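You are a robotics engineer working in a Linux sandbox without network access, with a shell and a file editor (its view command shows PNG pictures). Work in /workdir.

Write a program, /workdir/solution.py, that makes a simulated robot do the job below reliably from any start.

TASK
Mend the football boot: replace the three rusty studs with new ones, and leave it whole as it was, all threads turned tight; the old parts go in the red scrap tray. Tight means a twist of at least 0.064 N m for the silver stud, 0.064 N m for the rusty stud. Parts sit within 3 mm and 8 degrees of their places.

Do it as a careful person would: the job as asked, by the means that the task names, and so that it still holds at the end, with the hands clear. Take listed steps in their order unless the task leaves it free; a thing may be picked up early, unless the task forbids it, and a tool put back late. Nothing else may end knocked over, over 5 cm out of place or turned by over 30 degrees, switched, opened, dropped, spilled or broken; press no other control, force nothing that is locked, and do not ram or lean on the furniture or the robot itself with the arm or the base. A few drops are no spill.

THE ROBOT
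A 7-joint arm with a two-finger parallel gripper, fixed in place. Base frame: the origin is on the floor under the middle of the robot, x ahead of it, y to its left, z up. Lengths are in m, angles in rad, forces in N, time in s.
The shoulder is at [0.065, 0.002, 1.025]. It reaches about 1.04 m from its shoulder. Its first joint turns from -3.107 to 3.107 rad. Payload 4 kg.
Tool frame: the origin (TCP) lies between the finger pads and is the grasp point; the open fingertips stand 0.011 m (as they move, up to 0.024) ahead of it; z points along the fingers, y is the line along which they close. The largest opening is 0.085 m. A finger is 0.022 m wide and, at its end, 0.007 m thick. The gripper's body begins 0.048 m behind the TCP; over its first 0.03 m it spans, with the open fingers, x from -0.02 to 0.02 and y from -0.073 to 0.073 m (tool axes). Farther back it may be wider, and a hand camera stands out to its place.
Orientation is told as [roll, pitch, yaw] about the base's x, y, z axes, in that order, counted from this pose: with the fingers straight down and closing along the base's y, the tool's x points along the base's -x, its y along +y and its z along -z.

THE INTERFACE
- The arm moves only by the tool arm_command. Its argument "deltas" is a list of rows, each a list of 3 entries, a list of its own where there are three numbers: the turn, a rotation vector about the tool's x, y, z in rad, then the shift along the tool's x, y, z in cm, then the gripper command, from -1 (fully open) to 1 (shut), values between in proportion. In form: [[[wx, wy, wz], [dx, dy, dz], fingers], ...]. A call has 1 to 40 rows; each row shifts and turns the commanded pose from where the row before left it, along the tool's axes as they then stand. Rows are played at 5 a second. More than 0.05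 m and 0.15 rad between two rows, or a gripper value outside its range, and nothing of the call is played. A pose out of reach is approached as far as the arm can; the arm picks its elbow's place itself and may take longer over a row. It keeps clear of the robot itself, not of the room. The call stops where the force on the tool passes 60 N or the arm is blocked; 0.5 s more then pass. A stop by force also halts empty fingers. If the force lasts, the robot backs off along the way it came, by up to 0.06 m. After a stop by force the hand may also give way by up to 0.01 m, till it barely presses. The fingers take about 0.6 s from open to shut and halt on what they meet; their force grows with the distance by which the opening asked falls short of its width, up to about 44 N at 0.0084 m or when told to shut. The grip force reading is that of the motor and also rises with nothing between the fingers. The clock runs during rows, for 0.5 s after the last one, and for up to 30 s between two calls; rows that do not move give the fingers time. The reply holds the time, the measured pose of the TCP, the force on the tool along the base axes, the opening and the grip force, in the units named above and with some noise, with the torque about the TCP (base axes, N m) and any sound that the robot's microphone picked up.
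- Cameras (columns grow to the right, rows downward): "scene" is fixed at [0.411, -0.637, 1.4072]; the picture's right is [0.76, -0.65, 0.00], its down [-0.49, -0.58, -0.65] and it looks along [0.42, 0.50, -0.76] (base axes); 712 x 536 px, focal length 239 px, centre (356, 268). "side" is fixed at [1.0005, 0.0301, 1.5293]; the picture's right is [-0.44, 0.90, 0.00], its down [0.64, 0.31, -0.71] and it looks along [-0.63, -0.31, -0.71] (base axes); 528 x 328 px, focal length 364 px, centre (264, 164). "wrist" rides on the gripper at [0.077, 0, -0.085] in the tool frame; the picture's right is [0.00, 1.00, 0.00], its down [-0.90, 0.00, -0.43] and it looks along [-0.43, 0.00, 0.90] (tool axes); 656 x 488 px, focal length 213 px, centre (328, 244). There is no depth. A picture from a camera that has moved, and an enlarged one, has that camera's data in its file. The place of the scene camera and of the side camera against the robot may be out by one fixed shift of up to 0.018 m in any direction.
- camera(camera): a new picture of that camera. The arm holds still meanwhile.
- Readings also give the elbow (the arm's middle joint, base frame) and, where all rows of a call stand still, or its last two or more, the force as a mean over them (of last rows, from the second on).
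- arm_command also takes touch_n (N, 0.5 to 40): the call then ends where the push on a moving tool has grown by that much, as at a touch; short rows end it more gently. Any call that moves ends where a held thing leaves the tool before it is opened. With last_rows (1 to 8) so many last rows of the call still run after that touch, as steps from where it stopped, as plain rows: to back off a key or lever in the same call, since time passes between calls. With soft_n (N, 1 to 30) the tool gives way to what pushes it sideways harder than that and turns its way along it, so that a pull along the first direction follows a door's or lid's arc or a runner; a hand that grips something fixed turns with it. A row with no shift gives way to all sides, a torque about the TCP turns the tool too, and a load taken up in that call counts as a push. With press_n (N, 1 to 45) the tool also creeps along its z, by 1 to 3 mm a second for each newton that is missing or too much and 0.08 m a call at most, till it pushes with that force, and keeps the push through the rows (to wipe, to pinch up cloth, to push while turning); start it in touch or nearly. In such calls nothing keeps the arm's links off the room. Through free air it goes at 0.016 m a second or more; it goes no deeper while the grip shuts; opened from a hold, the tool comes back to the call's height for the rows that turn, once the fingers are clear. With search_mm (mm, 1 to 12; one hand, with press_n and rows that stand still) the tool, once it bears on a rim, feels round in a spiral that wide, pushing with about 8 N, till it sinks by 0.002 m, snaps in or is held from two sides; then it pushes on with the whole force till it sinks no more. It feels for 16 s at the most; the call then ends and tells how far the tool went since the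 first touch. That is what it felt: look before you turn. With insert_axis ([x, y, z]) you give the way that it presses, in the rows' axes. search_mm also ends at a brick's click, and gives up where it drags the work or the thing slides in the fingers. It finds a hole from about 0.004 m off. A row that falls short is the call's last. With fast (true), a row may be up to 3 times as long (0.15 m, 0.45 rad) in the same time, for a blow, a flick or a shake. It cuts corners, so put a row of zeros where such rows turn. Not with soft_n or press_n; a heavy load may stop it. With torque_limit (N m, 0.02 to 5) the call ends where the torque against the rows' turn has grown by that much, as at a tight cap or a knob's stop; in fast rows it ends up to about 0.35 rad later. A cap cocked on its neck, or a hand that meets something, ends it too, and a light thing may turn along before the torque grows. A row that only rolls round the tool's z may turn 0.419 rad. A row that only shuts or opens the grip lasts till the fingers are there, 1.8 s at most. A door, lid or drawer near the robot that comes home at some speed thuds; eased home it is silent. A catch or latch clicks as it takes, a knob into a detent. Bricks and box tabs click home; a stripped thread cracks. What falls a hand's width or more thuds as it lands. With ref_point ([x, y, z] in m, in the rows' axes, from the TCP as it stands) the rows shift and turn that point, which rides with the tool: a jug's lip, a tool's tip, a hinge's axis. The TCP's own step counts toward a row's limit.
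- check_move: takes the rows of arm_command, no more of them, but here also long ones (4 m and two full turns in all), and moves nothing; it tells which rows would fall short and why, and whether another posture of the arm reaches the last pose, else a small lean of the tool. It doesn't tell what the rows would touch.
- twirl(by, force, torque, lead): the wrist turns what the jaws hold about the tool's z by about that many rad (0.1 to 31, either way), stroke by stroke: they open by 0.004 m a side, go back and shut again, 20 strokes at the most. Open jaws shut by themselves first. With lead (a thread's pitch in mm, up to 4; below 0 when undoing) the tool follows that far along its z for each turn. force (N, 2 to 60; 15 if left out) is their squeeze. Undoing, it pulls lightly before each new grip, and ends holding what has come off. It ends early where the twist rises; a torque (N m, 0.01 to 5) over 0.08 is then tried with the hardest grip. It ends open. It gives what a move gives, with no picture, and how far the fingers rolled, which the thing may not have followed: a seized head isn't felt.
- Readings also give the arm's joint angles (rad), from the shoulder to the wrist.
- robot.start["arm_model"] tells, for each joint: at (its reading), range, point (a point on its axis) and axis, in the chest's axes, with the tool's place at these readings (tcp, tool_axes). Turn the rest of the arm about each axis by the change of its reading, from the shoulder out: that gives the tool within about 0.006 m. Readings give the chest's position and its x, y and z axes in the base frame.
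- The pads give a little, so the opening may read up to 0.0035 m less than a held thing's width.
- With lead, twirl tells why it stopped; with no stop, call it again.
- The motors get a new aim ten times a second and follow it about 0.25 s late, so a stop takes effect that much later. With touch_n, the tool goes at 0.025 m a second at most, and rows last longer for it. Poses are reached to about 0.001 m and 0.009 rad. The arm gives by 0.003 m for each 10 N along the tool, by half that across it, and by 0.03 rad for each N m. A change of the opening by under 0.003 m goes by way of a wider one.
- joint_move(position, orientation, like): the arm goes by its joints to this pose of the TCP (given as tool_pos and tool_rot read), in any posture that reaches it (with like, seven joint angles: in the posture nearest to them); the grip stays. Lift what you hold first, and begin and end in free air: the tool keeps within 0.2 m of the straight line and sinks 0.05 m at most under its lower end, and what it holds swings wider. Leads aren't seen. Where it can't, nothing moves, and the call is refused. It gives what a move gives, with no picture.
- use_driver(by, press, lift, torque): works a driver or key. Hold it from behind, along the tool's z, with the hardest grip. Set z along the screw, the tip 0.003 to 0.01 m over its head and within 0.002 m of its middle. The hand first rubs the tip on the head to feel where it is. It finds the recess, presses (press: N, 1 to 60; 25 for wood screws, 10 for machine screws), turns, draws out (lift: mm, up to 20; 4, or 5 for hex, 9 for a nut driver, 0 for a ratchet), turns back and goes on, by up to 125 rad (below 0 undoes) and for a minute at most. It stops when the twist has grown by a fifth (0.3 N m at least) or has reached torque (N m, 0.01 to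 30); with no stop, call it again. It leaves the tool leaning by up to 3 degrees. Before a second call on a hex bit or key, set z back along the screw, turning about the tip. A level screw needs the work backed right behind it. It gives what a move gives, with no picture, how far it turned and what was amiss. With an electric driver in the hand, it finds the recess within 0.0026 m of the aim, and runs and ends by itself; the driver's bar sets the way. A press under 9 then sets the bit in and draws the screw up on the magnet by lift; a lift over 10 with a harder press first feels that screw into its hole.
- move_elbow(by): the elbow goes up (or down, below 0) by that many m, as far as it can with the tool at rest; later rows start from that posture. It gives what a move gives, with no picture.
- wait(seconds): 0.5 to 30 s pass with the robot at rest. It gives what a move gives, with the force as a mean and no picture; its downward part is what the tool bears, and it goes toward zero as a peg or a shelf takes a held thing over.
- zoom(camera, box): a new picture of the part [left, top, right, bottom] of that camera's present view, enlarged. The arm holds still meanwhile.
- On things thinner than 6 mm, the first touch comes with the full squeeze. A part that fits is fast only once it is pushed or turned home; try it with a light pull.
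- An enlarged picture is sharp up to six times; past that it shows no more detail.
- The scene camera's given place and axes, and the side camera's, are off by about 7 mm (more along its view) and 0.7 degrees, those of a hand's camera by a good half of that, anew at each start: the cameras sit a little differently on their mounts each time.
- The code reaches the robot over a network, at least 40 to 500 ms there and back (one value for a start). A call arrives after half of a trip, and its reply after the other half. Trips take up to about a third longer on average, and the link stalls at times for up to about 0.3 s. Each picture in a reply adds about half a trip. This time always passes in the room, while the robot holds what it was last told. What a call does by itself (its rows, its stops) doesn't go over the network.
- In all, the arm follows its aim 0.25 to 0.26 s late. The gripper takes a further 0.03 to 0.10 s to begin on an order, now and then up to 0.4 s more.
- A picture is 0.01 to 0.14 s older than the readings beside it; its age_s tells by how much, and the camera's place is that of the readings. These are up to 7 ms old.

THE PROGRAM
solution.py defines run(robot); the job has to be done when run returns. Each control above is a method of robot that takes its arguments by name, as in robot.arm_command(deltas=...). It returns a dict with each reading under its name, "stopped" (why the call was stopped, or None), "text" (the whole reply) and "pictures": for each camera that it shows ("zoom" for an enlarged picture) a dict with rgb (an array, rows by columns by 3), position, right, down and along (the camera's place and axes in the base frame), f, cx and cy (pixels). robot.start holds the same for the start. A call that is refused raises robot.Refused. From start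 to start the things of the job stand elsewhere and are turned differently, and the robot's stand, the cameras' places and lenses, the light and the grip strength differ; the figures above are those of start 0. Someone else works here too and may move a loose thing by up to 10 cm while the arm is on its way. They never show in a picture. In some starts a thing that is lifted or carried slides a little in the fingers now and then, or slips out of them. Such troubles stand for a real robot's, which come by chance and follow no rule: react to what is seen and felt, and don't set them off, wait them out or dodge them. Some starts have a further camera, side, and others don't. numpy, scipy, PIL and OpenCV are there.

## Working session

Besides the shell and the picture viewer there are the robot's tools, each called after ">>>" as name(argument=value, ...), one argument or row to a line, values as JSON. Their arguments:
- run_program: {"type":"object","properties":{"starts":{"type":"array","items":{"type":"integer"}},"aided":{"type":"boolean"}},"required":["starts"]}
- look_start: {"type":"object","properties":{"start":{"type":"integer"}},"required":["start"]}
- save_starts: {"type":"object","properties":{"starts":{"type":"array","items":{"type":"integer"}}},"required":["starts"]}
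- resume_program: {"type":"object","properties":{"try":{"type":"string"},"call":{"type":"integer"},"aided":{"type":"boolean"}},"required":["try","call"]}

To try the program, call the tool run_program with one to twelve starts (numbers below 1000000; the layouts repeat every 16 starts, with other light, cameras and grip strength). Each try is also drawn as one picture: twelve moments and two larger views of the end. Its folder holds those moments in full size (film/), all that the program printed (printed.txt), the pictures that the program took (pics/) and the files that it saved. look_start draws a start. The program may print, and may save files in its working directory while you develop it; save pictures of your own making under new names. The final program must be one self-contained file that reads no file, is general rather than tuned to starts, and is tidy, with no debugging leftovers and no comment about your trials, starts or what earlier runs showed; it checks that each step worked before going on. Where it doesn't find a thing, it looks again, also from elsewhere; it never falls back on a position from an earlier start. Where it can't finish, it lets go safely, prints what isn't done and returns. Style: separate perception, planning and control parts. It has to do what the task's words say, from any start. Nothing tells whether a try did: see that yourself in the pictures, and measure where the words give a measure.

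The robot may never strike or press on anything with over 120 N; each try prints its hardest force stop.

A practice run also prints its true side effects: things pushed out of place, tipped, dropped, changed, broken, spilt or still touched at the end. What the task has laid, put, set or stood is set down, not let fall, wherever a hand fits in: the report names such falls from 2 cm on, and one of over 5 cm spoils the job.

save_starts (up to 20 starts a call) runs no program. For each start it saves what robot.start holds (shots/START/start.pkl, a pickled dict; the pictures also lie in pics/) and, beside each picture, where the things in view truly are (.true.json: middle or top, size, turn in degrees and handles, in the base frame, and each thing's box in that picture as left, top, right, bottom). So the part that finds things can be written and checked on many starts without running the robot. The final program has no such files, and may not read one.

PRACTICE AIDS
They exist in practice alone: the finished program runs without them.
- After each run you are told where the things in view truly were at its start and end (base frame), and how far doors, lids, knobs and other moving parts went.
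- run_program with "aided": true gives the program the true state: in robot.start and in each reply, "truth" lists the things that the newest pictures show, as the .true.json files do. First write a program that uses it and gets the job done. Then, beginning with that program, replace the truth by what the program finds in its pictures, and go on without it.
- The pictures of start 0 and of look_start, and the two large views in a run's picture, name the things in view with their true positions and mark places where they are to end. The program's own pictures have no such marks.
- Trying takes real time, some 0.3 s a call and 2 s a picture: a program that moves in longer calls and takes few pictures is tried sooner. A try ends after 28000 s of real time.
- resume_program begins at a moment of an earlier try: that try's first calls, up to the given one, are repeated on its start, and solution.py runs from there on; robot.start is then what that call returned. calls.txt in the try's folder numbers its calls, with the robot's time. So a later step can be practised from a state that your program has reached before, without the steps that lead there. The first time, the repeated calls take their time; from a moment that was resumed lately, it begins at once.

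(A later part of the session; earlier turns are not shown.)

View /workdir/v/a.png

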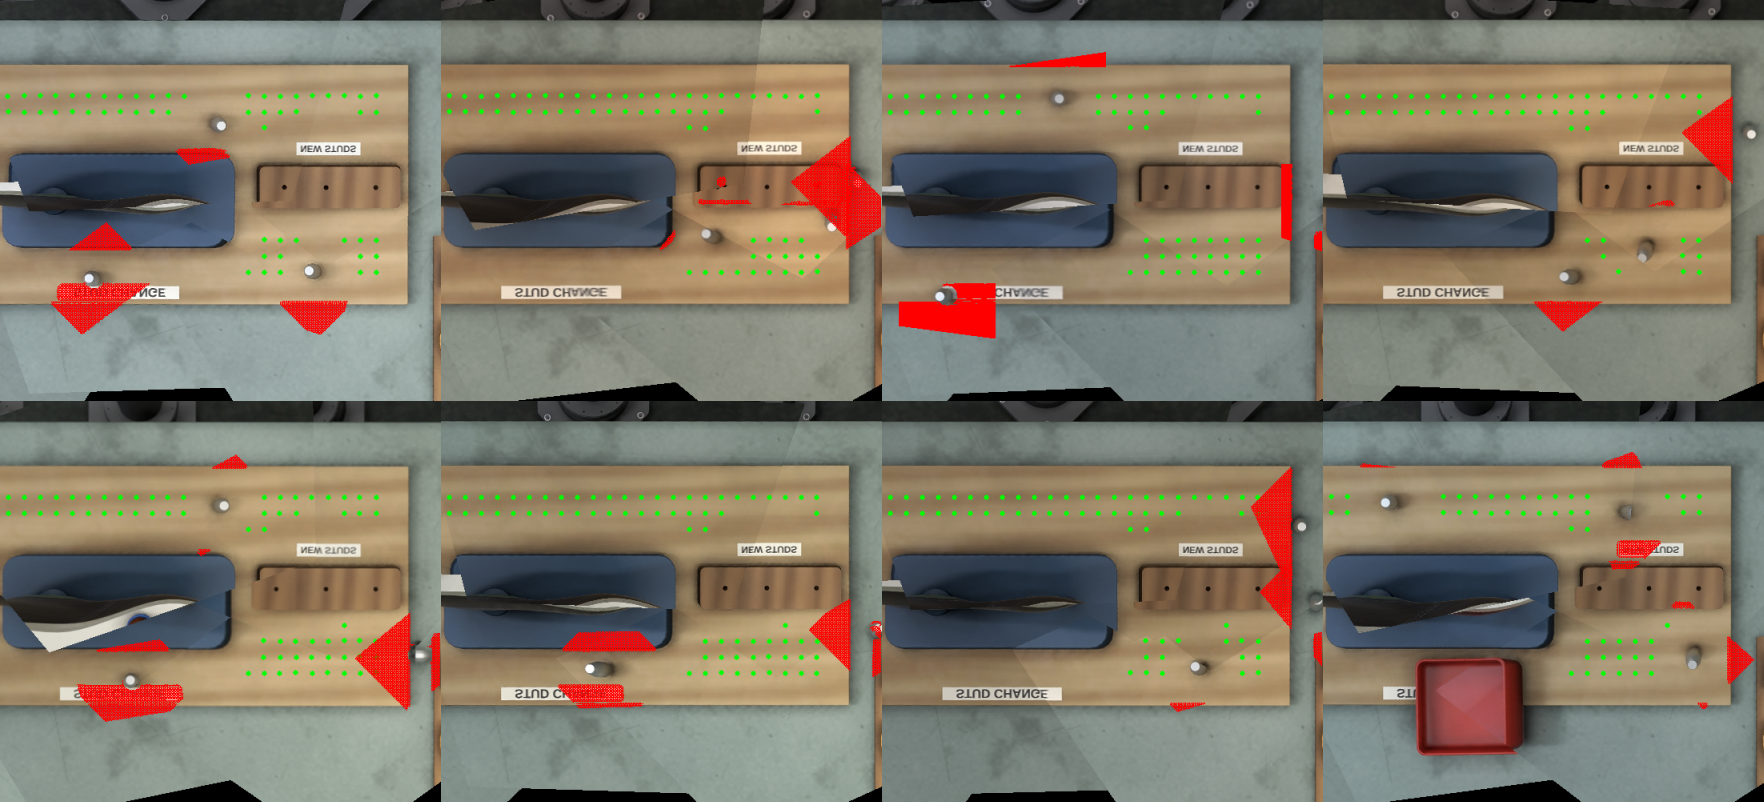

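```bash
cd /workdir && wc -l parts/*.py dev/rec.py dev/j1.py && cat mk.sh && cat parts/00_head.py parts/10_models.py
```

```text
  119 parts/00_head.py
   93 parts/10_models.py
  118 parts/20_view.py
  140 parts/21_boot.py
   79 parts/22_tray.py
  194 parts/23_studs.py
  181 parts/30_reach.py
  145 parts/32_grasp.py
  113 parts/40_arm.py
  557 parts/50_job.py
   26 dev/rec.py
   37 dev/j1.py
 1802 total
#!/bin/bash
# mk.sh [dev tail files...]
cd /workdir; cat parts/*.py "$@" > solution.py; python3 -m py_compile solution.py && wc -l solution.py
"""Replace the three rusty studs of a football boot with new ones.

The file has four parts: models of the things, perception, planning and control.
The job itself, at the end, strings them together.  Units are m, rad, N and N m.
"""
import collections
import functools
import itertools
import math
from dataclasses import dataclass

import cv2
import numpy as np
from scipy import ndimage
from scipy.optimize import least_squares
from scipy.spatial import cKDTree
from scipy.spatial.transform import Rotation

MM = 0.001
UP = np.array([0.0, 0.0, 1.0])
FINGERS_DOWN = np.diag([-1.0, 1.0, -1.0])


class Trouble(Exception):
    """A step did not work out."""


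def unit(v):
    return np.asarray(v, float) / np.linalg.norm(v)


def wrap(angle):
    return (angle + math.pi) % math.tau - math.pi


def level(azimuth):
    """The horizontal unit vector that points along an azimuth."""
    return np.array([math.cos(azimuth), math.sin(azimuth), 0.0])


def azimuth_of(v):
    return math.atan2(v[1], v[0])


def angle_between(a, b):
    return math.acos(np.clip(a @ b, -1.0, 1.0))


def apart(a, b):
    """The horizontal distance between two points."""
    return math.hypot(a[0] - b[0], a[1] - b[1])


def at_height(point, z):
    return np.array([point[0], point[1], z])


def turn(vector):
    """The rotation matrix of a rotation vector."""
    return Rotation.from_rotvec(vector).as_matrix()


def turn_vector(matrix):
    return Rotation.from_matrix(matrix).as_rotvec()


def swing(a, b):
    """The rotation vector that takes the unit vector a to b by the shortest way."""
    normal = np.cross(a, b)
    size = np.linalg.norm(normal)
    if size < 1e-9:
        return np.array([angle_between(a, b), 0.0, 0.0])
    return normal / size * angle_between(a, b)


def grid(xs, ys, z=0.0):
    """An array (rows, columns, 3) of points on a horizontal plane."""
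    x, y = np.meshgrid(xs, ys)
    return np.stack([x, y, np.full_like(x, z, dtype=float)], axis=-1)


@dataclass(frozen=True, eq=False)
class Pose:
    """A place p and a rotation matrix R."""
    p: np.ndarray
    R: np.ndarray

    @staticmethod
    def flat(p, heading=0.0):
        return Pose(np.asarray(p, float), turn(heading * UP))

    @staticmethod
    def along(p, axis):
        return Pose(np.asarray(p, float), turn(swing(UP, axis)))

    @property
    def axis(self):
        return self.R[:, 2]

    @property
    def heading(self):
        return azimuth_of(self.R[:, 0])

    def apply(self, points):
        return points @ self.R.T + self.p

    def local(self, points):
        return (points - self.p) @ self.R

    def shifted(self, by):
        return Pose(self.p + by, self.R)

    def inverse(self):
        return Pose(-self.p @ self.R, self.R.T)

    def __matmul__(self, other):
        return Pose(self.apply(other.p), self.R @ other.R)


# ======================================================================================
# Models: the shapes of the things and of the hand
# ======================================================================================

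def lathe(profile, count=36):
    """Points on the solid that a profile of (height, radius) pairs in mm sweeps about z."""
    a = np.arange(count) * math.tau / count
    return MM * np.vstack([np.column_stack([r * np.cos(a), r * np.sin(a), np.full(count, z)])
                           for z, r in profile])


def cuboid(xs, ys, zs, spacing):
    """Points on the faces of a box that is given by its spans in mm."""
    ticks = [np.linspace(a, b, 2 + int(abs(b - a) / spacing)) for a, b in (xs, ys, zs)]
    points = np.array(list(itertools.product(*ticks)))
    on_face = (points == points.min(axis=0)) | (points == points.max(axis=0))
    return MM * points[on_face.any(axis=1)]


# A stud's frame: the origin is under the middle of its head, z runs to the head's top.
STUD_RADIUS = 9.4 * MM
STUD_WAIST = 9.3 * MM          # the height of the head's straight part, which is gripped
STUD_HEIGHT = 18 * MM
SHANK_LENGTH = 6 * MM
THREAD_PITCH_MM = 0.8
HEAD = lathe([(0, 9.25), (9, 9.25), (15.7, 6.9), (18, 5.1)])
HEAD_TOP = lathe([(18, 5.1)])
HEAD_BASE = lathe([(0, 9.25)])
SHANK = lathe([(0, 2.4), (-6, 2.4)], 16)
SHANK_CORE = lathe([(-1.5, 1.3), (-3, 1.3), (-4.5, 1.3)], 6)
STUD = np.vstack([HEAD[::3], SHANK[::2]])
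STUD_MIDDLE = 6 * MM * UP

# The boot's frame: the origin is level with the sockets' rims, x runs to the toe.
SOCKETS = MM * np.array([(-94, -20, 0), (-94, 20, 0), (36, -30, 0), (36, 31, 0),
                         (93, -21, 0), (93, 19, 0)])
SOCKET_RING = lathe([(-2, 10.45), (-0.6, 10.45), (0, 9.75)])
SOLE_LEVEL = -2.4 * MM
STRIPE_MIDDLE = np.array([-26.5 * MM, 5 * MM, SOLE_LEVEL])
STRIPE_LENGTH = 77.7 * MM
STRIPE = np.vstack([STRIPE_MIDDLE + lathe([(0, 7)]) + [end * 31.85 * MM, 0, 0]
                    for end in (-1, 1)])
SOLE_EDGES = MM * np.array([       # x, left edge, right edge
    (-138, 0, 0), (-130, 19, -19), (-120, 27, -27), (-100, 33, -33), (-60, 34, -30),
    (-20, 37, -27), (0, 40, -32), (40, 46, -45), (60, 46, -47), (80, 41, -45),
    (100, 33, -37), (120, 21, -25), (138, 0, 0)])

# Levels, counted from the sockets' rims.
PLATE_LEVEL = -117 * MM
BOARD_LEVEL = -127 * MM
TABLE_LEVEL = -141 * MM

# The tray's frame: the origin is under the middle of its floor, x runs along it.
TRAY_HALF = MM * np.array([65, 55])
TRAY_FLOOR = 4 * MM
TRAY_RIM = 28 * MM

# The hand, in the tool frame.
FULL_OPENING = 85 * MM
PAD_HALF_WIDTH = 11 * MM
CAMERA = Pose(np.array([0.077, 0.0, -0.085]),
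              np.array([[0.0, -0.9028, -0.43], [1.0, 0.0, 0.0], [0.0, -0.43, 0.9028]]))
PALM = cuboid((-20, 20), (-43, 43), (-100, -48), 14)
HAND_BODY = np.vstack([
    PALM,
    cuboid((-55, -32), (-18, 18), (-120, -83), 12),
    cuboid((65, 98), (-22, 22), (-115, -83), 12),
    cuboid((35, 78), (-45, 45), (-165, -143), 20),
    lathe([(z, 38) for z in range(-100, -150, -15)], 16),
    lathe([(z, 48) for z in range(-160, -370, -25)], 12)])


def fingertip(opening):
    """How far the fingertips stand ahead of the TCP."""
    return (24 - 13 * (opening / FULL_OPENING) ** 2) * MM


def finger_parts(opening):
    """The convex parts of both fingers at an opening: pads, their backing and the links."""
    h, tip = opening / 2 / MM, fingertip(opening) / MM
    parts = [cuboid((-11, 11), (h, h + 7), (tip - 38, tip), 5),
             cuboid((-11, 11), (h + 7, h + 13), (tip - 38, tip - 5.5), 8),
             cuboid((-14, 14), (h, h + 28), (tip - 58, tip - 38), 10),
             cuboid((-18, 18), (10, 64 + h / 4), (-80, tip - 62), 14)]
    return parts + [part * [1, -1, 1] for part in parts]


def hand_points(opening, held=None):
    """Points on the hand, and on the stud that it holds."""
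    parts = finger_parts(opening) + [HAND_BODY]
    return np.vstack(parts if held is None else parts + [held.apply(STUD)])
```

```bash
cd /workdir && cat parts/20_view.py parts/21_boot.py
```

```text
# ======================================================================================
# Perception: pictures and outlines
# ======================================================================================

class View:
    """A picture from the hand's camera.  `mount` is the camera's mounting error in its
    own axes: three shifts and a rotation vector."""

    def __init__(self, picture, mount, tool=None, opening=FULL_OPENING):
        self.picture = picture
        self.tool = tool
        self.opening = opening
        self.rgb = np.asarray(picture["rgb"], np.float32)
        self.f = picture["f"]
        self.centre = np.array([picture["cx"], picture["cy"]]) - 0.5
        self.set_mount(mount)

    def set_mount(self, mount):
        axes = np.array([self.picture[k] for k in ("right", "down", "along")], float)
        self.position = np.asarray(self.picture["position"], float) + mount[:3] @ axes
        self.axes = turn(mount[3:]) @ axes

    def depth(self, points):
        return (points - self.position) @ self.axes[2]

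    def project(self, points):
        c = (points - self.position) @ self.axes.T
        return self.centre + self.f * c[..., :2] / np.maximum(c[..., 2:], 1e-3)

    def ray(self, pixels):
        xy = (np.asarray(pixels, float) - self.centre) / self.f
        return np.concatenate([xy, np.ones_like(xy[..., :1])], axis=-1) @ self.axes

    def on_level(self, pixels, z):
        """Where the rays through these pixels meet the horizontal plane at z."""
        ray = self.ray(pixels)
        return self.position + ray * ((z - self.position[2]) / ray[..., 2:])

    def scale(self, point):
        """Pixels per metre at a point."""
        return self.f / max(self.depth(point), 1e-3)

    def free(self):
        """An image that is 1 where neither the hand nor the picture's border is in the way."""
        free = np.zeros(self.rgb.shape[:2], np.float32)
        free[3:-3, 3:-3] = 1
        for part in finger_parts(self.opening) + [PALM]:
            corners = np.clip(self.project(self.tool.apply(part)), -2e4, 2e4)
            cv2.fillConvexPoly(free, corners[hull_indices(corners)].astype(np.int32), 0)
        margin = 1 + 2 * round(0.8 * MM * self.scale(self.tool.p))
        return cv2.erode(free, np.ones((margin, margin), np.uint8))

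    def shows(self, pixels):
        return sample(self.free, pixels) > 0.5


def sample(image, pixels):
    """Interpolated values of an image at an array of (column, row) places."""
    flat = np.asarray(pixels, np.float32).reshape(-1, 2)
    rows = -(-len(flat) // 1024)
    grid = np.resize(flat, (rows, 1024, 2))
    values = cv2.remap(image, grid, None, cv2.INTER_LINEAR, borderMode=cv2.BORDER_REPLICATE)
    return values.reshape(rows * 1024, -1)[:len(flat)].reshape(pixels.shape[:-1] + image.shape[2:])


def blur(image, sigma):
    return cv2.GaussianBlur(image, (0, 0), sigma)


def hull_indices(pixels):
    return cv2.convexHull(pixels.astype(np.float32), returnPoints=False).ravel()


def outline(view, points, spacing):
    """The outline of a convex solid in a view: points on the solid about `spacing`
    apart, and the outward normals there in the picture."""
    pixels = view.project(points)
    ring = hull_indices(pixels)
    ring = np.append(ring, ring[0])
    steps = np.diff(pixels[ring], axis=0)
    lengths = np.linalg.norm(steps, axis=1) + 1e-9
    run = np.concatenate([[0.0], np.cumsum(lengths)])
    count = max(8, int(run[-1] / (spacing * view.scale(points.mean(axis=0)))))
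    at = (np.arange(count) + 0.5) * run[-1] / count
    k = np.searchsorted(run, at) - 1
    share = ((at - run[k]) / lengths[k])[:, None]
    on_solid = points[ring[k]] * (1 - share) + points[ring[k + 1]] * share
    return on_solid, steps[k][:, ::-1] * [1, -1] / lengths[k, None]


def covered(view, points, pixels, margin=0.0):
    """Which pixels lie within the outline of a convex solid, widened by `margin` pixels."""
    corners = view.project(points)
    corners = corners[hull_indices(corners)]
    steps = np.roll(corners, -1, axis=0) - corners
    normals = steps[:, ::-1] * [1, -1] / (np.linalg.norm(steps, axis=1, keepdims=True) + 1e-9)
    return (pixels @ normals.T - (corners * normals).sum(axis=1)).max(axis=-1) < margin


def find_edges(image, pixels, normals, reach, signed=False):
    """Search along each normal, `reach` pixels either way, for the strongest edge.
    With `signed`, only edges that get brighter outward count.
    Returns the edges' places and strengths."""
    offsets = np.arange(-reach - 1.0, reach + 1.01, 0.5)
    profile = sample(image, pixels[:, None] + offsets[:, None] * normals[:, None])
    slope = profile[:, 2:] - profile[:, :-2]
    if not signed:
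        slope = np.linalg.norm(slope, axis=2)
    offsets = offsets[1:-1]
    best = 1 + np.argmax((slope * (1 - 0.3 * (offsets / reach) ** 2))[:, 1:-1], axis=1)
    before, peak, after = (slope[np.arange(len(best)), best + i] for i in (-1, 0, 1))
    shift = np.clip(0.5 * (before - after) / np.minimum(before - 2 * peak + after, -1e-6), -1, 1)
    return pixels + (offsets[best] + 0.5 * shift)[:, None] * normals, peak


# ======================================================================================
# Perception: the boot
# ======================================================================================

def blueness(rgb):
    return (rgb[..., 2] - rgb[..., 0]) / (rgb[..., 2] + rgb[..., 0] + 20)


def on_sole(points):
    """Which points, given in the boot's frame, lie within the sole's outline."""
    x, left, right = SOLE_EDGES.T
    return ((points[..., 1] < np.interp(points[..., 0], x, left))
            & (points[..., 1] > np.interp(points[..., 0], x, right)))


def sole_likeness(view, boot):
    """How well a pose explains the picture: white on the sole, but not around it."""
    points = grid(np.arange(-0.15, 0.151, 0.005), np.arange(-0.06, 0.061, 0.004), SOLE_LEVEL)
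    points = points[view.shows(view.project(boot.apply(points)))]
    pixels = view.project(boot.apply(points))
    white = on_sole(points)
    for solid in [STRIPE] + [HEAD + socket for socket in SOCKETS]:
        white &= ~covered(view, boot.apply(solid), pixels)
    if white.sum() < 300:
        return 0.0
    return np.corrcoef(white, sample(view.rgb, pixels).min(axis=1) + 1e-3 * pixels[:, 0])[0, 1]


def spot_boot(view):
    """A rough pose of the boot, from the blue stripe on its white sole; or None."""
    labels, count = ndimage.label(blueness(blur(view.rgb, 0.6)) > 0.2)
    found = [(0.6, None)]
    for label in np.flatnonzero(np.bincount(labels.ravel())[1:] > 60) + 1:
        pixels = np.argwhere(labels == label)[:, ::-1]
        if view.ray(pixels)[:, 2].max() > -0.2:
            continue
        points = view.on_level(pixels, view.position[2] - 1.0)
        middle = points.mean(axis=0)
        _, spread, axes = np.linalg.svd(points - middle, full_matrices=False)
        if 3.5 < spread[0] / (spread[1] + 1e-9) < 8:
            drop = 0.278 * STRIPE_LENGTH / (spread[0] / math.sqrt(len(points)))
            middle = view.position + (middle - view.position) * drop
            for forward in (axes[0], -axes[0]):
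                boot = Pose.flat(middle, azimuth_of(forward))
                boot = boot.shifted(-boot.R @ STRIPE_MIDDLE)
                found.append((sole_likeness(view, boot), boot))
    return max(found, key=lambda entry: entry[0])[1]


def boot_edges(view, boot, reach, hidden=()):
    """Edges of the stripe and of the sockets' rings against the white sole.
    Returns the points of the model, the pixels found for them and the normals there,
    and the number of points that were in view."""
    brightness = blur(view.rgb[..., :2].mean(axis=2), 0.8)
    beside = boot.apply(STRIPE_MIDDLE + (STRIPE - STRIPE_MIDDLE) * [1.1, 2.0, 0])
    white = np.percentile(sample(brightness, view.project(beside)), 70)
    solids = [STRIPE] + [SOCKET_RING + socket for socket in SOCKETS]
    points, normals = map(np.vstack, zip(*(outline(view, boot.apply(s), 1.5 * MM) for s in solids)))
    pixels = view.project(points)
    seen = view.shows(pixels)
    for solid in hidden:
        seen &= ~covered(view, solid, pixels, 1.0)
    scale = view.scale(boot.p)
    edges, strength = find_edges(brightness, pixels, normals, max(reach * scale, 2.0), signed=True)
    good = seen & (strength > 0.03 * white)
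    good &= sample(brightness, edges + normals * max(2.0, 1.5 * MM * scale)) > 0.6 * white
    return (boot.local(points[good]), edges[good], normals[good]), seen.sum()


def edge_gaps(view, pose, edges):
    """By how many pixels the edges of a model at a pose miss those that were found."""
    points, pixels, normals = edges
    return ((view.project(pose.apply(points)) - pixels) * normals).sum(axis=1)


def fit_boot(view, boot, studded, held=None, keep_level=True):
    """Refines the boot's pose in one view.  Returns it with its edges and with the share
    of the visible edges that it explains."""
    free = np.array([1, 1, not keep_level, 1]) * MM
    for reach in (6 * MM, 4 * MM, 2 * MM, 1.2 * MM):
        hidden = [boot.apply(HEAD + SOCKETS[k]) for k in studded]
        if held is not None:
            hidden.append((view.tool @ held).apply(1.2 * STUD))
        edges, seen = boot_edges(view, boot, reach, hidden)
        if len(edges[0]) < 25:
            return boot, edges, 0.0

        def moved(x, start=boot):
            return Pose.flat(start.p + (x * free)[:3], start.heading + 10 * (x * free)[3])

        boot = moved(least_squares(lambda x: np.append(edge_gaps(view, moved(x), edges), 0.2 * x),
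                                   np.zeros(4), loss="soft_l1", f_scale=0.5).x)
    close = np.abs(edge_gaps(view, boot, edges)) < max(0.4 * MM * view.scale(boot.p), 0.6)
    return boot, edges, close.sum() / seen


def calibrate(views, rough):
    """The boot's pose and the camera's mounting error, from views from several sides."""
    used, found = [], []
    for view in views:
        boot = spot_boot(view)
        if boot is not None:
            boot, edges, share = fit_boot(view, boot, range(len(SOCKETS)), keep_level=False)
            if share > 0.5:
                used.append(view)
                found.append(edges)
    if len(used) < len(views) - 1:
        return None

    def gaps(x):
        for view in used:
            view.set_mount(x[4:] * MM)
        boot = Pose.flat(rough.p + x[:3] * MM, rough.heading + x[3] * MM)
        return np.concatenate([edge_gaps(v, boot, e) for v, e in zip(used, found)] + [x[4:] / 10])

    fit = least_squares(gaps, np.zeros(10), loss="soft_l1", f_scale=0.5)
    misses = np.split(np.abs(fit.fun), np.cumsum([len(edges[0]) for edges in found]))[:-1]
    if max(np.median(miss) for miss in misses) > 0.7:
        return None
    return Pose.flat(rough.p + fit.x[:3] * MM, rough.heading + fit.x[3] * MM), fit.x[4:] * MM


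def rustiness(rgb):
    return (rgb[..., 0] - rgb[..., 1]) / (rgb[..., 0] + rgb[..., 1] + 10)


def socket_contents(view, boot):
    """For each socket: "rusty", "silver" or "empty"; None where the view doesn't show it."""
    contents = []
    for socket in SOCKETS:
        top, rim = (view.project(boot.apply(socket + lathe([ring]))) for ring in ((18, 3), (0, 7)))
        if view.shows(top).mean() < 0.8 or view.shows(rim).mean() < 0.8:
            contents.append(None)
        elif (blueness(sample(view.rgb, rim)) > 0.2).mean() > 0.6:
            contents.append("empty")
        else:
            contents.append("rusty" if np.median(rustiness(sample(view.rgb, top))) > 0.2 else "silver")
    return contents
```

```bash
cd /workdir && cat parts/22_tray.py parts/23_studs.py
```

```text
# ======================================================================================
# Perception: the tray and the ground
# ======================================================================================

def redness(rgb):
    others = rgb[..., 1:].max(axis=-1)
    return (rgb[..., 0] - others) / (rgb[..., 0] + others + 10)


def red_patches(view, board_z):
    """Red areas that may be the tray or part of it, the largest first.  Each comes as the
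    pose that the tray would have, and whether it has the tray's full size."""
    red = (redness(blur(view.rgb, 0.8)) > 0.3).astype(np.uint8)
    patches = []
    for contour in cv2.findContours(red, cv2.RETR_EXTERNAL, cv2.CHAIN_APPROX_NONE)[0]:
        if len(contour) < 40 or view.ray(contour[:, 0])[:, 2].max() > -0.25:
            continue
        rim = (view.on_level(contour[:, 0], board_z + TRAY_RIM)[:, :2] / MM).astype(np.float32)
        area = cv2.contourArea(rim) * MM ** 2 / (4 * TRAY_HALF.prod())
        middle, size, degrees = cv2.minAreaRect(rim)
        heading = math.radians(degrees + 90 * (size[1] > size[0]))
        whole = np.abs(np.sort(size)[::-1] * MM - 2 * TRAY_HALF).max() < 9 * MM
        if 0.3 < area < 2.0:
            patches.append((area, Pose.flat(at_height(np.multiply(middle, MM), board_z), heading), whole))
    return [patch[1:] for patch in sorted(patches, key=lambda patch: -patch[0])]


def in_tray(tray, point):
    return bool((np.abs(tray.local(point)[:2]) < TRAY_HALF).all())


def tray_is_there(view, tray):
    """Whether the picture is red all round inside the place where the tray's rim should be."""
    inside = cuboid((-56, 56), (-46, 46), (20, 20), 6)
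    pixels = view.project(tray.apply(inside[(np.abs(inside[:, :2]) > [0.05, 0.04]).any(axis=1)]))
    pixels = pixels[view.shows(pixels)]
    return len(pixels) > 20 and (redness(sample(view.rgb, pixels)) > 0.28).mean() > 0.9


def ground_marks(view, points):
    """For a grid of points 1 mm apart: the colour there without its brightness, whether
    there is a sharp edge, and whether the point is in view."""
    pixels = view.project(points)
    image = np.log(sample(blur(view.rgb, 0.4 * MM * view.scale(points.mean(axis=(0, 1)))), pixels) + 10)
    sharp = np.abs(blur(image, 0.7) - blur(image, 2.0)).max(axis=2) > 0.045
    return -np.diff(blur(image, 1.0), axis=2), sharp, view.shows(pixels)


def steps_around(view, stud, ground_z):
    """Points around a stud where the ground has an edge or another colour than just beside
    it, and so may be a step higher."""
    ticks = np.arange(-60, 61) * MM
    around = grid(ticks, ticks)
    points = at_height(stud.apply(STUD_MIDDLE), ground_z) + around
    tint, sharp, seen = ground_marks(view, points)
    seen &= ~covered(view, stud.apply(STUD), view.project(points), 3 * MM * view.scale(stud.p))
    beside = seen & (np.linalg.norm(around, axis=2) < 16 * MM)
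    if not beside.any():
        return np.empty((0, 3))
    other = np.linalg.norm(tint - np.median(tint[beside], axis=0), axis=2) > 0.14
    labels, _ = ndimage.label(seen & (other | sharp), np.ones((3, 3)))
    return points[(labels > 0) & (np.bincount(labels.ravel())[labels] > 30)]


def open_places(views, boot):
    """Places on the board that the boot stands on with nothing else within 3.5 cm."""
    around = grid(np.arange(-400, 401) * MM, np.arange(-250, 251) * MM, BOARD_LEVEL)
    points = boot.apply(around)
    marks = [ground_marks(view, points) for view in views]
    from_plate = (np.abs(around[..., :2]) - [0.14, 0.06]).max(axis=2)
    beside = (from_plate > 0.01) & (from_plate < 0.04)
    wood = np.median(np.vstack([tint[seen & beside] for tint, _, seen in marks]), axis=0)
    plain = np.zeros(points.shape[:2], bool)
    for tint, sharp, seen in marks:
        alike = seen & ~sharp & (np.linalg.norm(tint - wood, axis=2) < 0.14)
        plain |= ndimage.distance_transform_edt(np.pad(alike, 1))[1:-1, 1:-1] > 35
    return points[::20, ::20][plain[::20, ::20]]


# ======================================================================================
# Perception: loose studs
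# ======================================================================================

RUST = np.array([100.0, 40.0, 15.0])


def ring_values(image, radius, count=16):
    """For each pixel, the image's values on a ring around it."""
    return np.stack([ndimage.shift(image, np.round(radius * level(a)[:2]), order=0, mode="nearest")
                     for a in np.arange(count) * math.tau / count])


def stud_spots(view, places, kind):
    """Spots that might be studs among a grid of places, 1 mm apart: (strength, place) pairs.
    A silver stud shows as a glint with darker surroundings, a rusty one as a dark brown blot."""
    pixels = view.project(places)
    rgb = sample(blur(view.rgb, 0.6), pixels)
    if kind == "silver":
        image, shapes = np.log(rgb.min(axis=2) + 20), ((2.0, 7.5), (2.0, 12))
    else:
        unlike = np.log((rgb + 20) / (RUST + 20))
        image = -0.4 * np.abs(unlike.mean(axis=2)) - np.linalg.norm(np.diff(unlike, axis=2), axis=2)
        image, shapes = image.astype(np.float32), ((3.0, 17),)
    strength = np.max([blur(image, core) - np.sort(ring_values(blur(image, 1.0), radius), axis=0)[-3]
                       for core, radius in shapes], axis=0)
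    strength *= ndimage.minimum_filter(view.shows(pixels), 9)
    peaks = (strength == ndimage.maximum_filter(strength, 21)) & (strength > 0.08)
    return list(zip(strength[peaks], places[peaks]))


def stud_cues(view, near):
    """For each pixel: the direction of a sharp edge there as a doubled angle (two values,
    small for a faint edge), and how much darker it is than its surroundings."""
    per_mm = view.scale(near) * MM
    image = np.log(view.rgb + 20)
    sharp = blur(image, 0.9) - blur(image, max(0.6 * per_mm, 2.0))
    gx, gy = (cv2.Sobel(sharp, cv2.CV_32F, *order, scale=1 / 8) for order in ((1, 0), (0, 1)))
    xx, yy, xy = ((a * b).sum(axis=2) for a, b in ((gx, gx), (gy, gy), (gx, gy)))
    energy = xx + yy + 0.01 ** 2
    grey = image.mean(axis=2)
    dark = np.clip((blur(grey, 5 * per_mm) - grey) / 0.3, -1, 1)
    cues = np.dstack([(xx - yy) / energy, 2 * xy / energy, dark])
    return blur(cues * view.free[..., None], 0.35 * per_mm)


def clear_of_head(view, stud, points):
    """Which points of a stud's shank its head doesn't hide."""
    facing = stud.local(view.position)[2] < 0
    return facing | ~covered(view, stud.apply(HEAD), view.project(points), 1.0)


def stud_contours(view, stud):
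    """The visible edges of a stud: points on it, and the normals there in the picture."""
    points, normals = outline(view, stud.apply(SHANK), 1.5 * MM)
    shown = clear_of_head(view, stud, points)
    contours = [outline(view, stud.apply(HEAD), 1.2 * MM), (points[shown], normals[shown])]
    rise = unit(stud.local(view.position))[2]
    if rise > 0.3:
        contours.append(outline(view, stud.apply(HEAD_TOP), 0.6 * MM))
    elif rise < -0.1:
        contours.append(outline(view, stud.apply(HEAD_BASE), 1.5 * MM))
    points, normals = map(np.vstack, zip(*contours))
    shown = view.shows(view.project(points))
    return points[shown], normals[shown]


def stud_scores(view, cues, stud, shifts):
    """How well a stud explains a picture (up to 1), for each of many small shifts of it."""
    points, normals = stud_contours(view, stud)
    if len(points) < 20:
        return np.zeros(len(shifts))
    x, y = normals.T
    shank = stud.apply(SHANK_CORE)
    shank = shank[clear_of_head(view, stud, shank)]
    wanted = np.vstack([np.column_stack([x * x - y * y, 2 * x * y, 0 * x]), np.tile(UP, (len(shank), 1))])
    moves = view.project(stud.p + shifts) - view.project(stud.p)
    pixels = view.project(np.vstack([points, shank])) + moves[:, None]
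    return np.einsum("spc,pc->s", sample(cues, pixels), wanted) / len(wanted)


def resting_studs(place):
    """The ways a stud can rest with its middle over a place on a level surface."""
    axes = [UP, -UP] + [level(a) for a in np.arange(24) * math.tau / 24]
    studs = [Pose.along(place - 6 * MM * axis, axis) for axis in axes]
    return [stud.shifted((place[2] - stud.apply(STUD)[:, 2].min()) * UP) for stud in studs]


def nudged(stud, change):
    """A stud, shifted along its own axes by three values in mm and tilted about its middle
    by two more in hundredths of a radian."""
    R = stud.R @ turn([0.01 * change[3], 0.01 * change[4], 0.0])
    return Pose(stud.apply(STUD_MIDDLE + change[:3] * MM) - R @ STUD_MIDDLE, R)


def refine_stud(views, stud, stiffness):
    """Fits a stud to the edges in some views.  Each value by which it can be nudged is held
    back by its `stiffness`."""
    change = np.zeros(5)
    images = [blur(view.rgb, 0.9) / (blur(view.rgb, 8.0) + 20) for view in views]
    for reach in (1.6 * MM, 1.0 * MM, 0.6 * MM):
        pose, found = nudged(stud, change), []
        for view, image in zip(views, images):
            points, normals = stud_contours(view, pose)
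            if len(points):
                scale = view.scale(pose.p)
                pixels, strength = find_edges(image, view.project(points), normals, max(reach * scale, 2))
                weight = strength / (strength + 0.06) / (0.25 * MM * scale)
                found.append((view, (pose.local(points), pixels, normals), weight))
        change = least_squares(
            lambda x: np.concatenate([w * edge_gaps(v, nudged(stud, x), e) for v, e, w in found]
                                     + [x * stiffness]), change, loss="soft_l1", f_scale=0.5).x
    return nudged(stud, change)


def best_fit(views, guesses, shifts, stiffness):
    """The stud that best explains some views, of the guesses moved by each of the shifts;
    returns it, refined, with its score."""
    cues = [stud_cues(view, guesses[0].p) for view in views]

    def best_shift(stud, shifts):
        scores = np.mean([stud_scores(v, c, stud, shifts) for v, c in zip(views, cues)], axis=0)
        return stud.shifted(shifts[scores.argmax()]), scores.max()

    ranked = sorted((best_shift(guess, shifts.reshape(-1, 3)) for guess in guesses),
                    key=lambda fit: -fit[1])
    lying = [stud for stud, _ in ranked if abs(stud.axis[2]) < 0.7][:3]
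    on_end = [stud for stud, _ in ranked if abs(stud.axis[2]) >= 0.7][:2]
    return max((best_shift(refine_stud(views, stud, np.array(stiffness)), np.zeros((1, 3)))
                for stud in lying + on_end), key=lambda fit: fit[1])


def square(span):
    """Horizontal shifts of up to `span` mm, 1 mm apart."""
    return grid(*[np.arange(-span, span + 1) * MM] * 2)


def fit_loose(views, place, levels):
    """The stud that rests near a place, on a surface at one of these heights, and its score."""
    guesses = [stud for z in levels for stud in resting_studs(at_height(place, z))]
    stud, score = best_fit(views, guesses, square(13), (0.1, 0.1, 0.1, 0.4, 0.4))
    for axis in (UP, -UP, unit(stud.axis * [1, 1, 0] + [1e-9, 0, 0])):
        if angle_between(stud.axis, axis) < 0.1:
            stud = Pose.along(stud.apply(STUD_MIDDLE) - 6 * MM * axis, axis)
    return stud, score


def fit_again(view, stud):
    """A stud where it was seen before, or moved a little on its surface, and its score."""
    found, score = best_fit([view], [stud], square(4), (0.1, 0.1, 0.1, 5, 5))
    middle = stud.apply(STUD_MIDDLE)
    return stud.shifted(view.on_level(view.project(found.apply(STUD_MIDDLE)), middle[2]) - middle), score


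def in_jaws(held):
    """A stud's pose in the tool frame, squared up as the pads force it to be."""
    axis, y = unit(held.axis * [1, 0, 1]), np.array([0.0, 1.0, 0.0])
    return Pose(held.p * [1, 0, 1], np.column_stack([np.cross(y, axis), y, axis]))


def fit_held(view, held):
    """The pose in the tool frame of the stud between the fingers, and its score."""
    guesses = [view.tool @ nudged(held, np.array([0, 0, 0, 0, pitch])) for pitch in range(-60, 61, 10)]
    shifts = square(8)[..., [0, 2, 1]] @ view.tool.R.T
    stud, score = best_fit([view], guesses, shifts, (0.1, 0.3, 0.2, 2, 0.15))
    return in_jaws(view.tool.inverse() @ stud), score


def fit_in_socket(view, socket):
    """A stud that stands in a socket or on it, and its score."""
    shifts = np.arange(-1, 7.1, 0.5)[:, None] * MM * UP
    return best_fit([view], [Pose.flat(socket)], shifts, (1, 1, 0.05, 1, 1))


def strays_on_sole(view, boot, studded):
    """Places on the white sole where something lies that doesn't belong there."""
    around = grid(np.arange(-138, 139) * MM, np.arange(-50, 51) * MM, SOLE_LEVEL)
    pixels = view.project(boot.apply(around))
    plain = on_sole(around) & view.shows(pixels)
    for solid in ([STRIPE] + [SOCKET_RING + socket for socket in SOCKETS]
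                  + [HEAD + SOCKETS[k] for k in studded]):
        plain &= ~covered(view, boot.apply(solid), pixels, 1.5 * MM * view.scale(boot.p))
    shade = sample(view.rgb, pixels).min(axis=2)
    marked = blur((plain & (shade < 0.68 * np.median(shade[plain]))).astype(np.float32), 5.0)
    peaks = (marked == ndimage.maximum_filter(marked, 21)) & (marked > 0.3)
    return list(boot.apply(around[peaks]))


def stud_kind(views, stud):
    core = stud.apply(lathe([(3, 4), (9, 4), (14, 3)], 8))
    colours = np.vstack([sample(view.rgb, view.project(core)) for view in views])
    return "rusty" if np.median(rustiness(colours)) > 0.2 else "silver"
```

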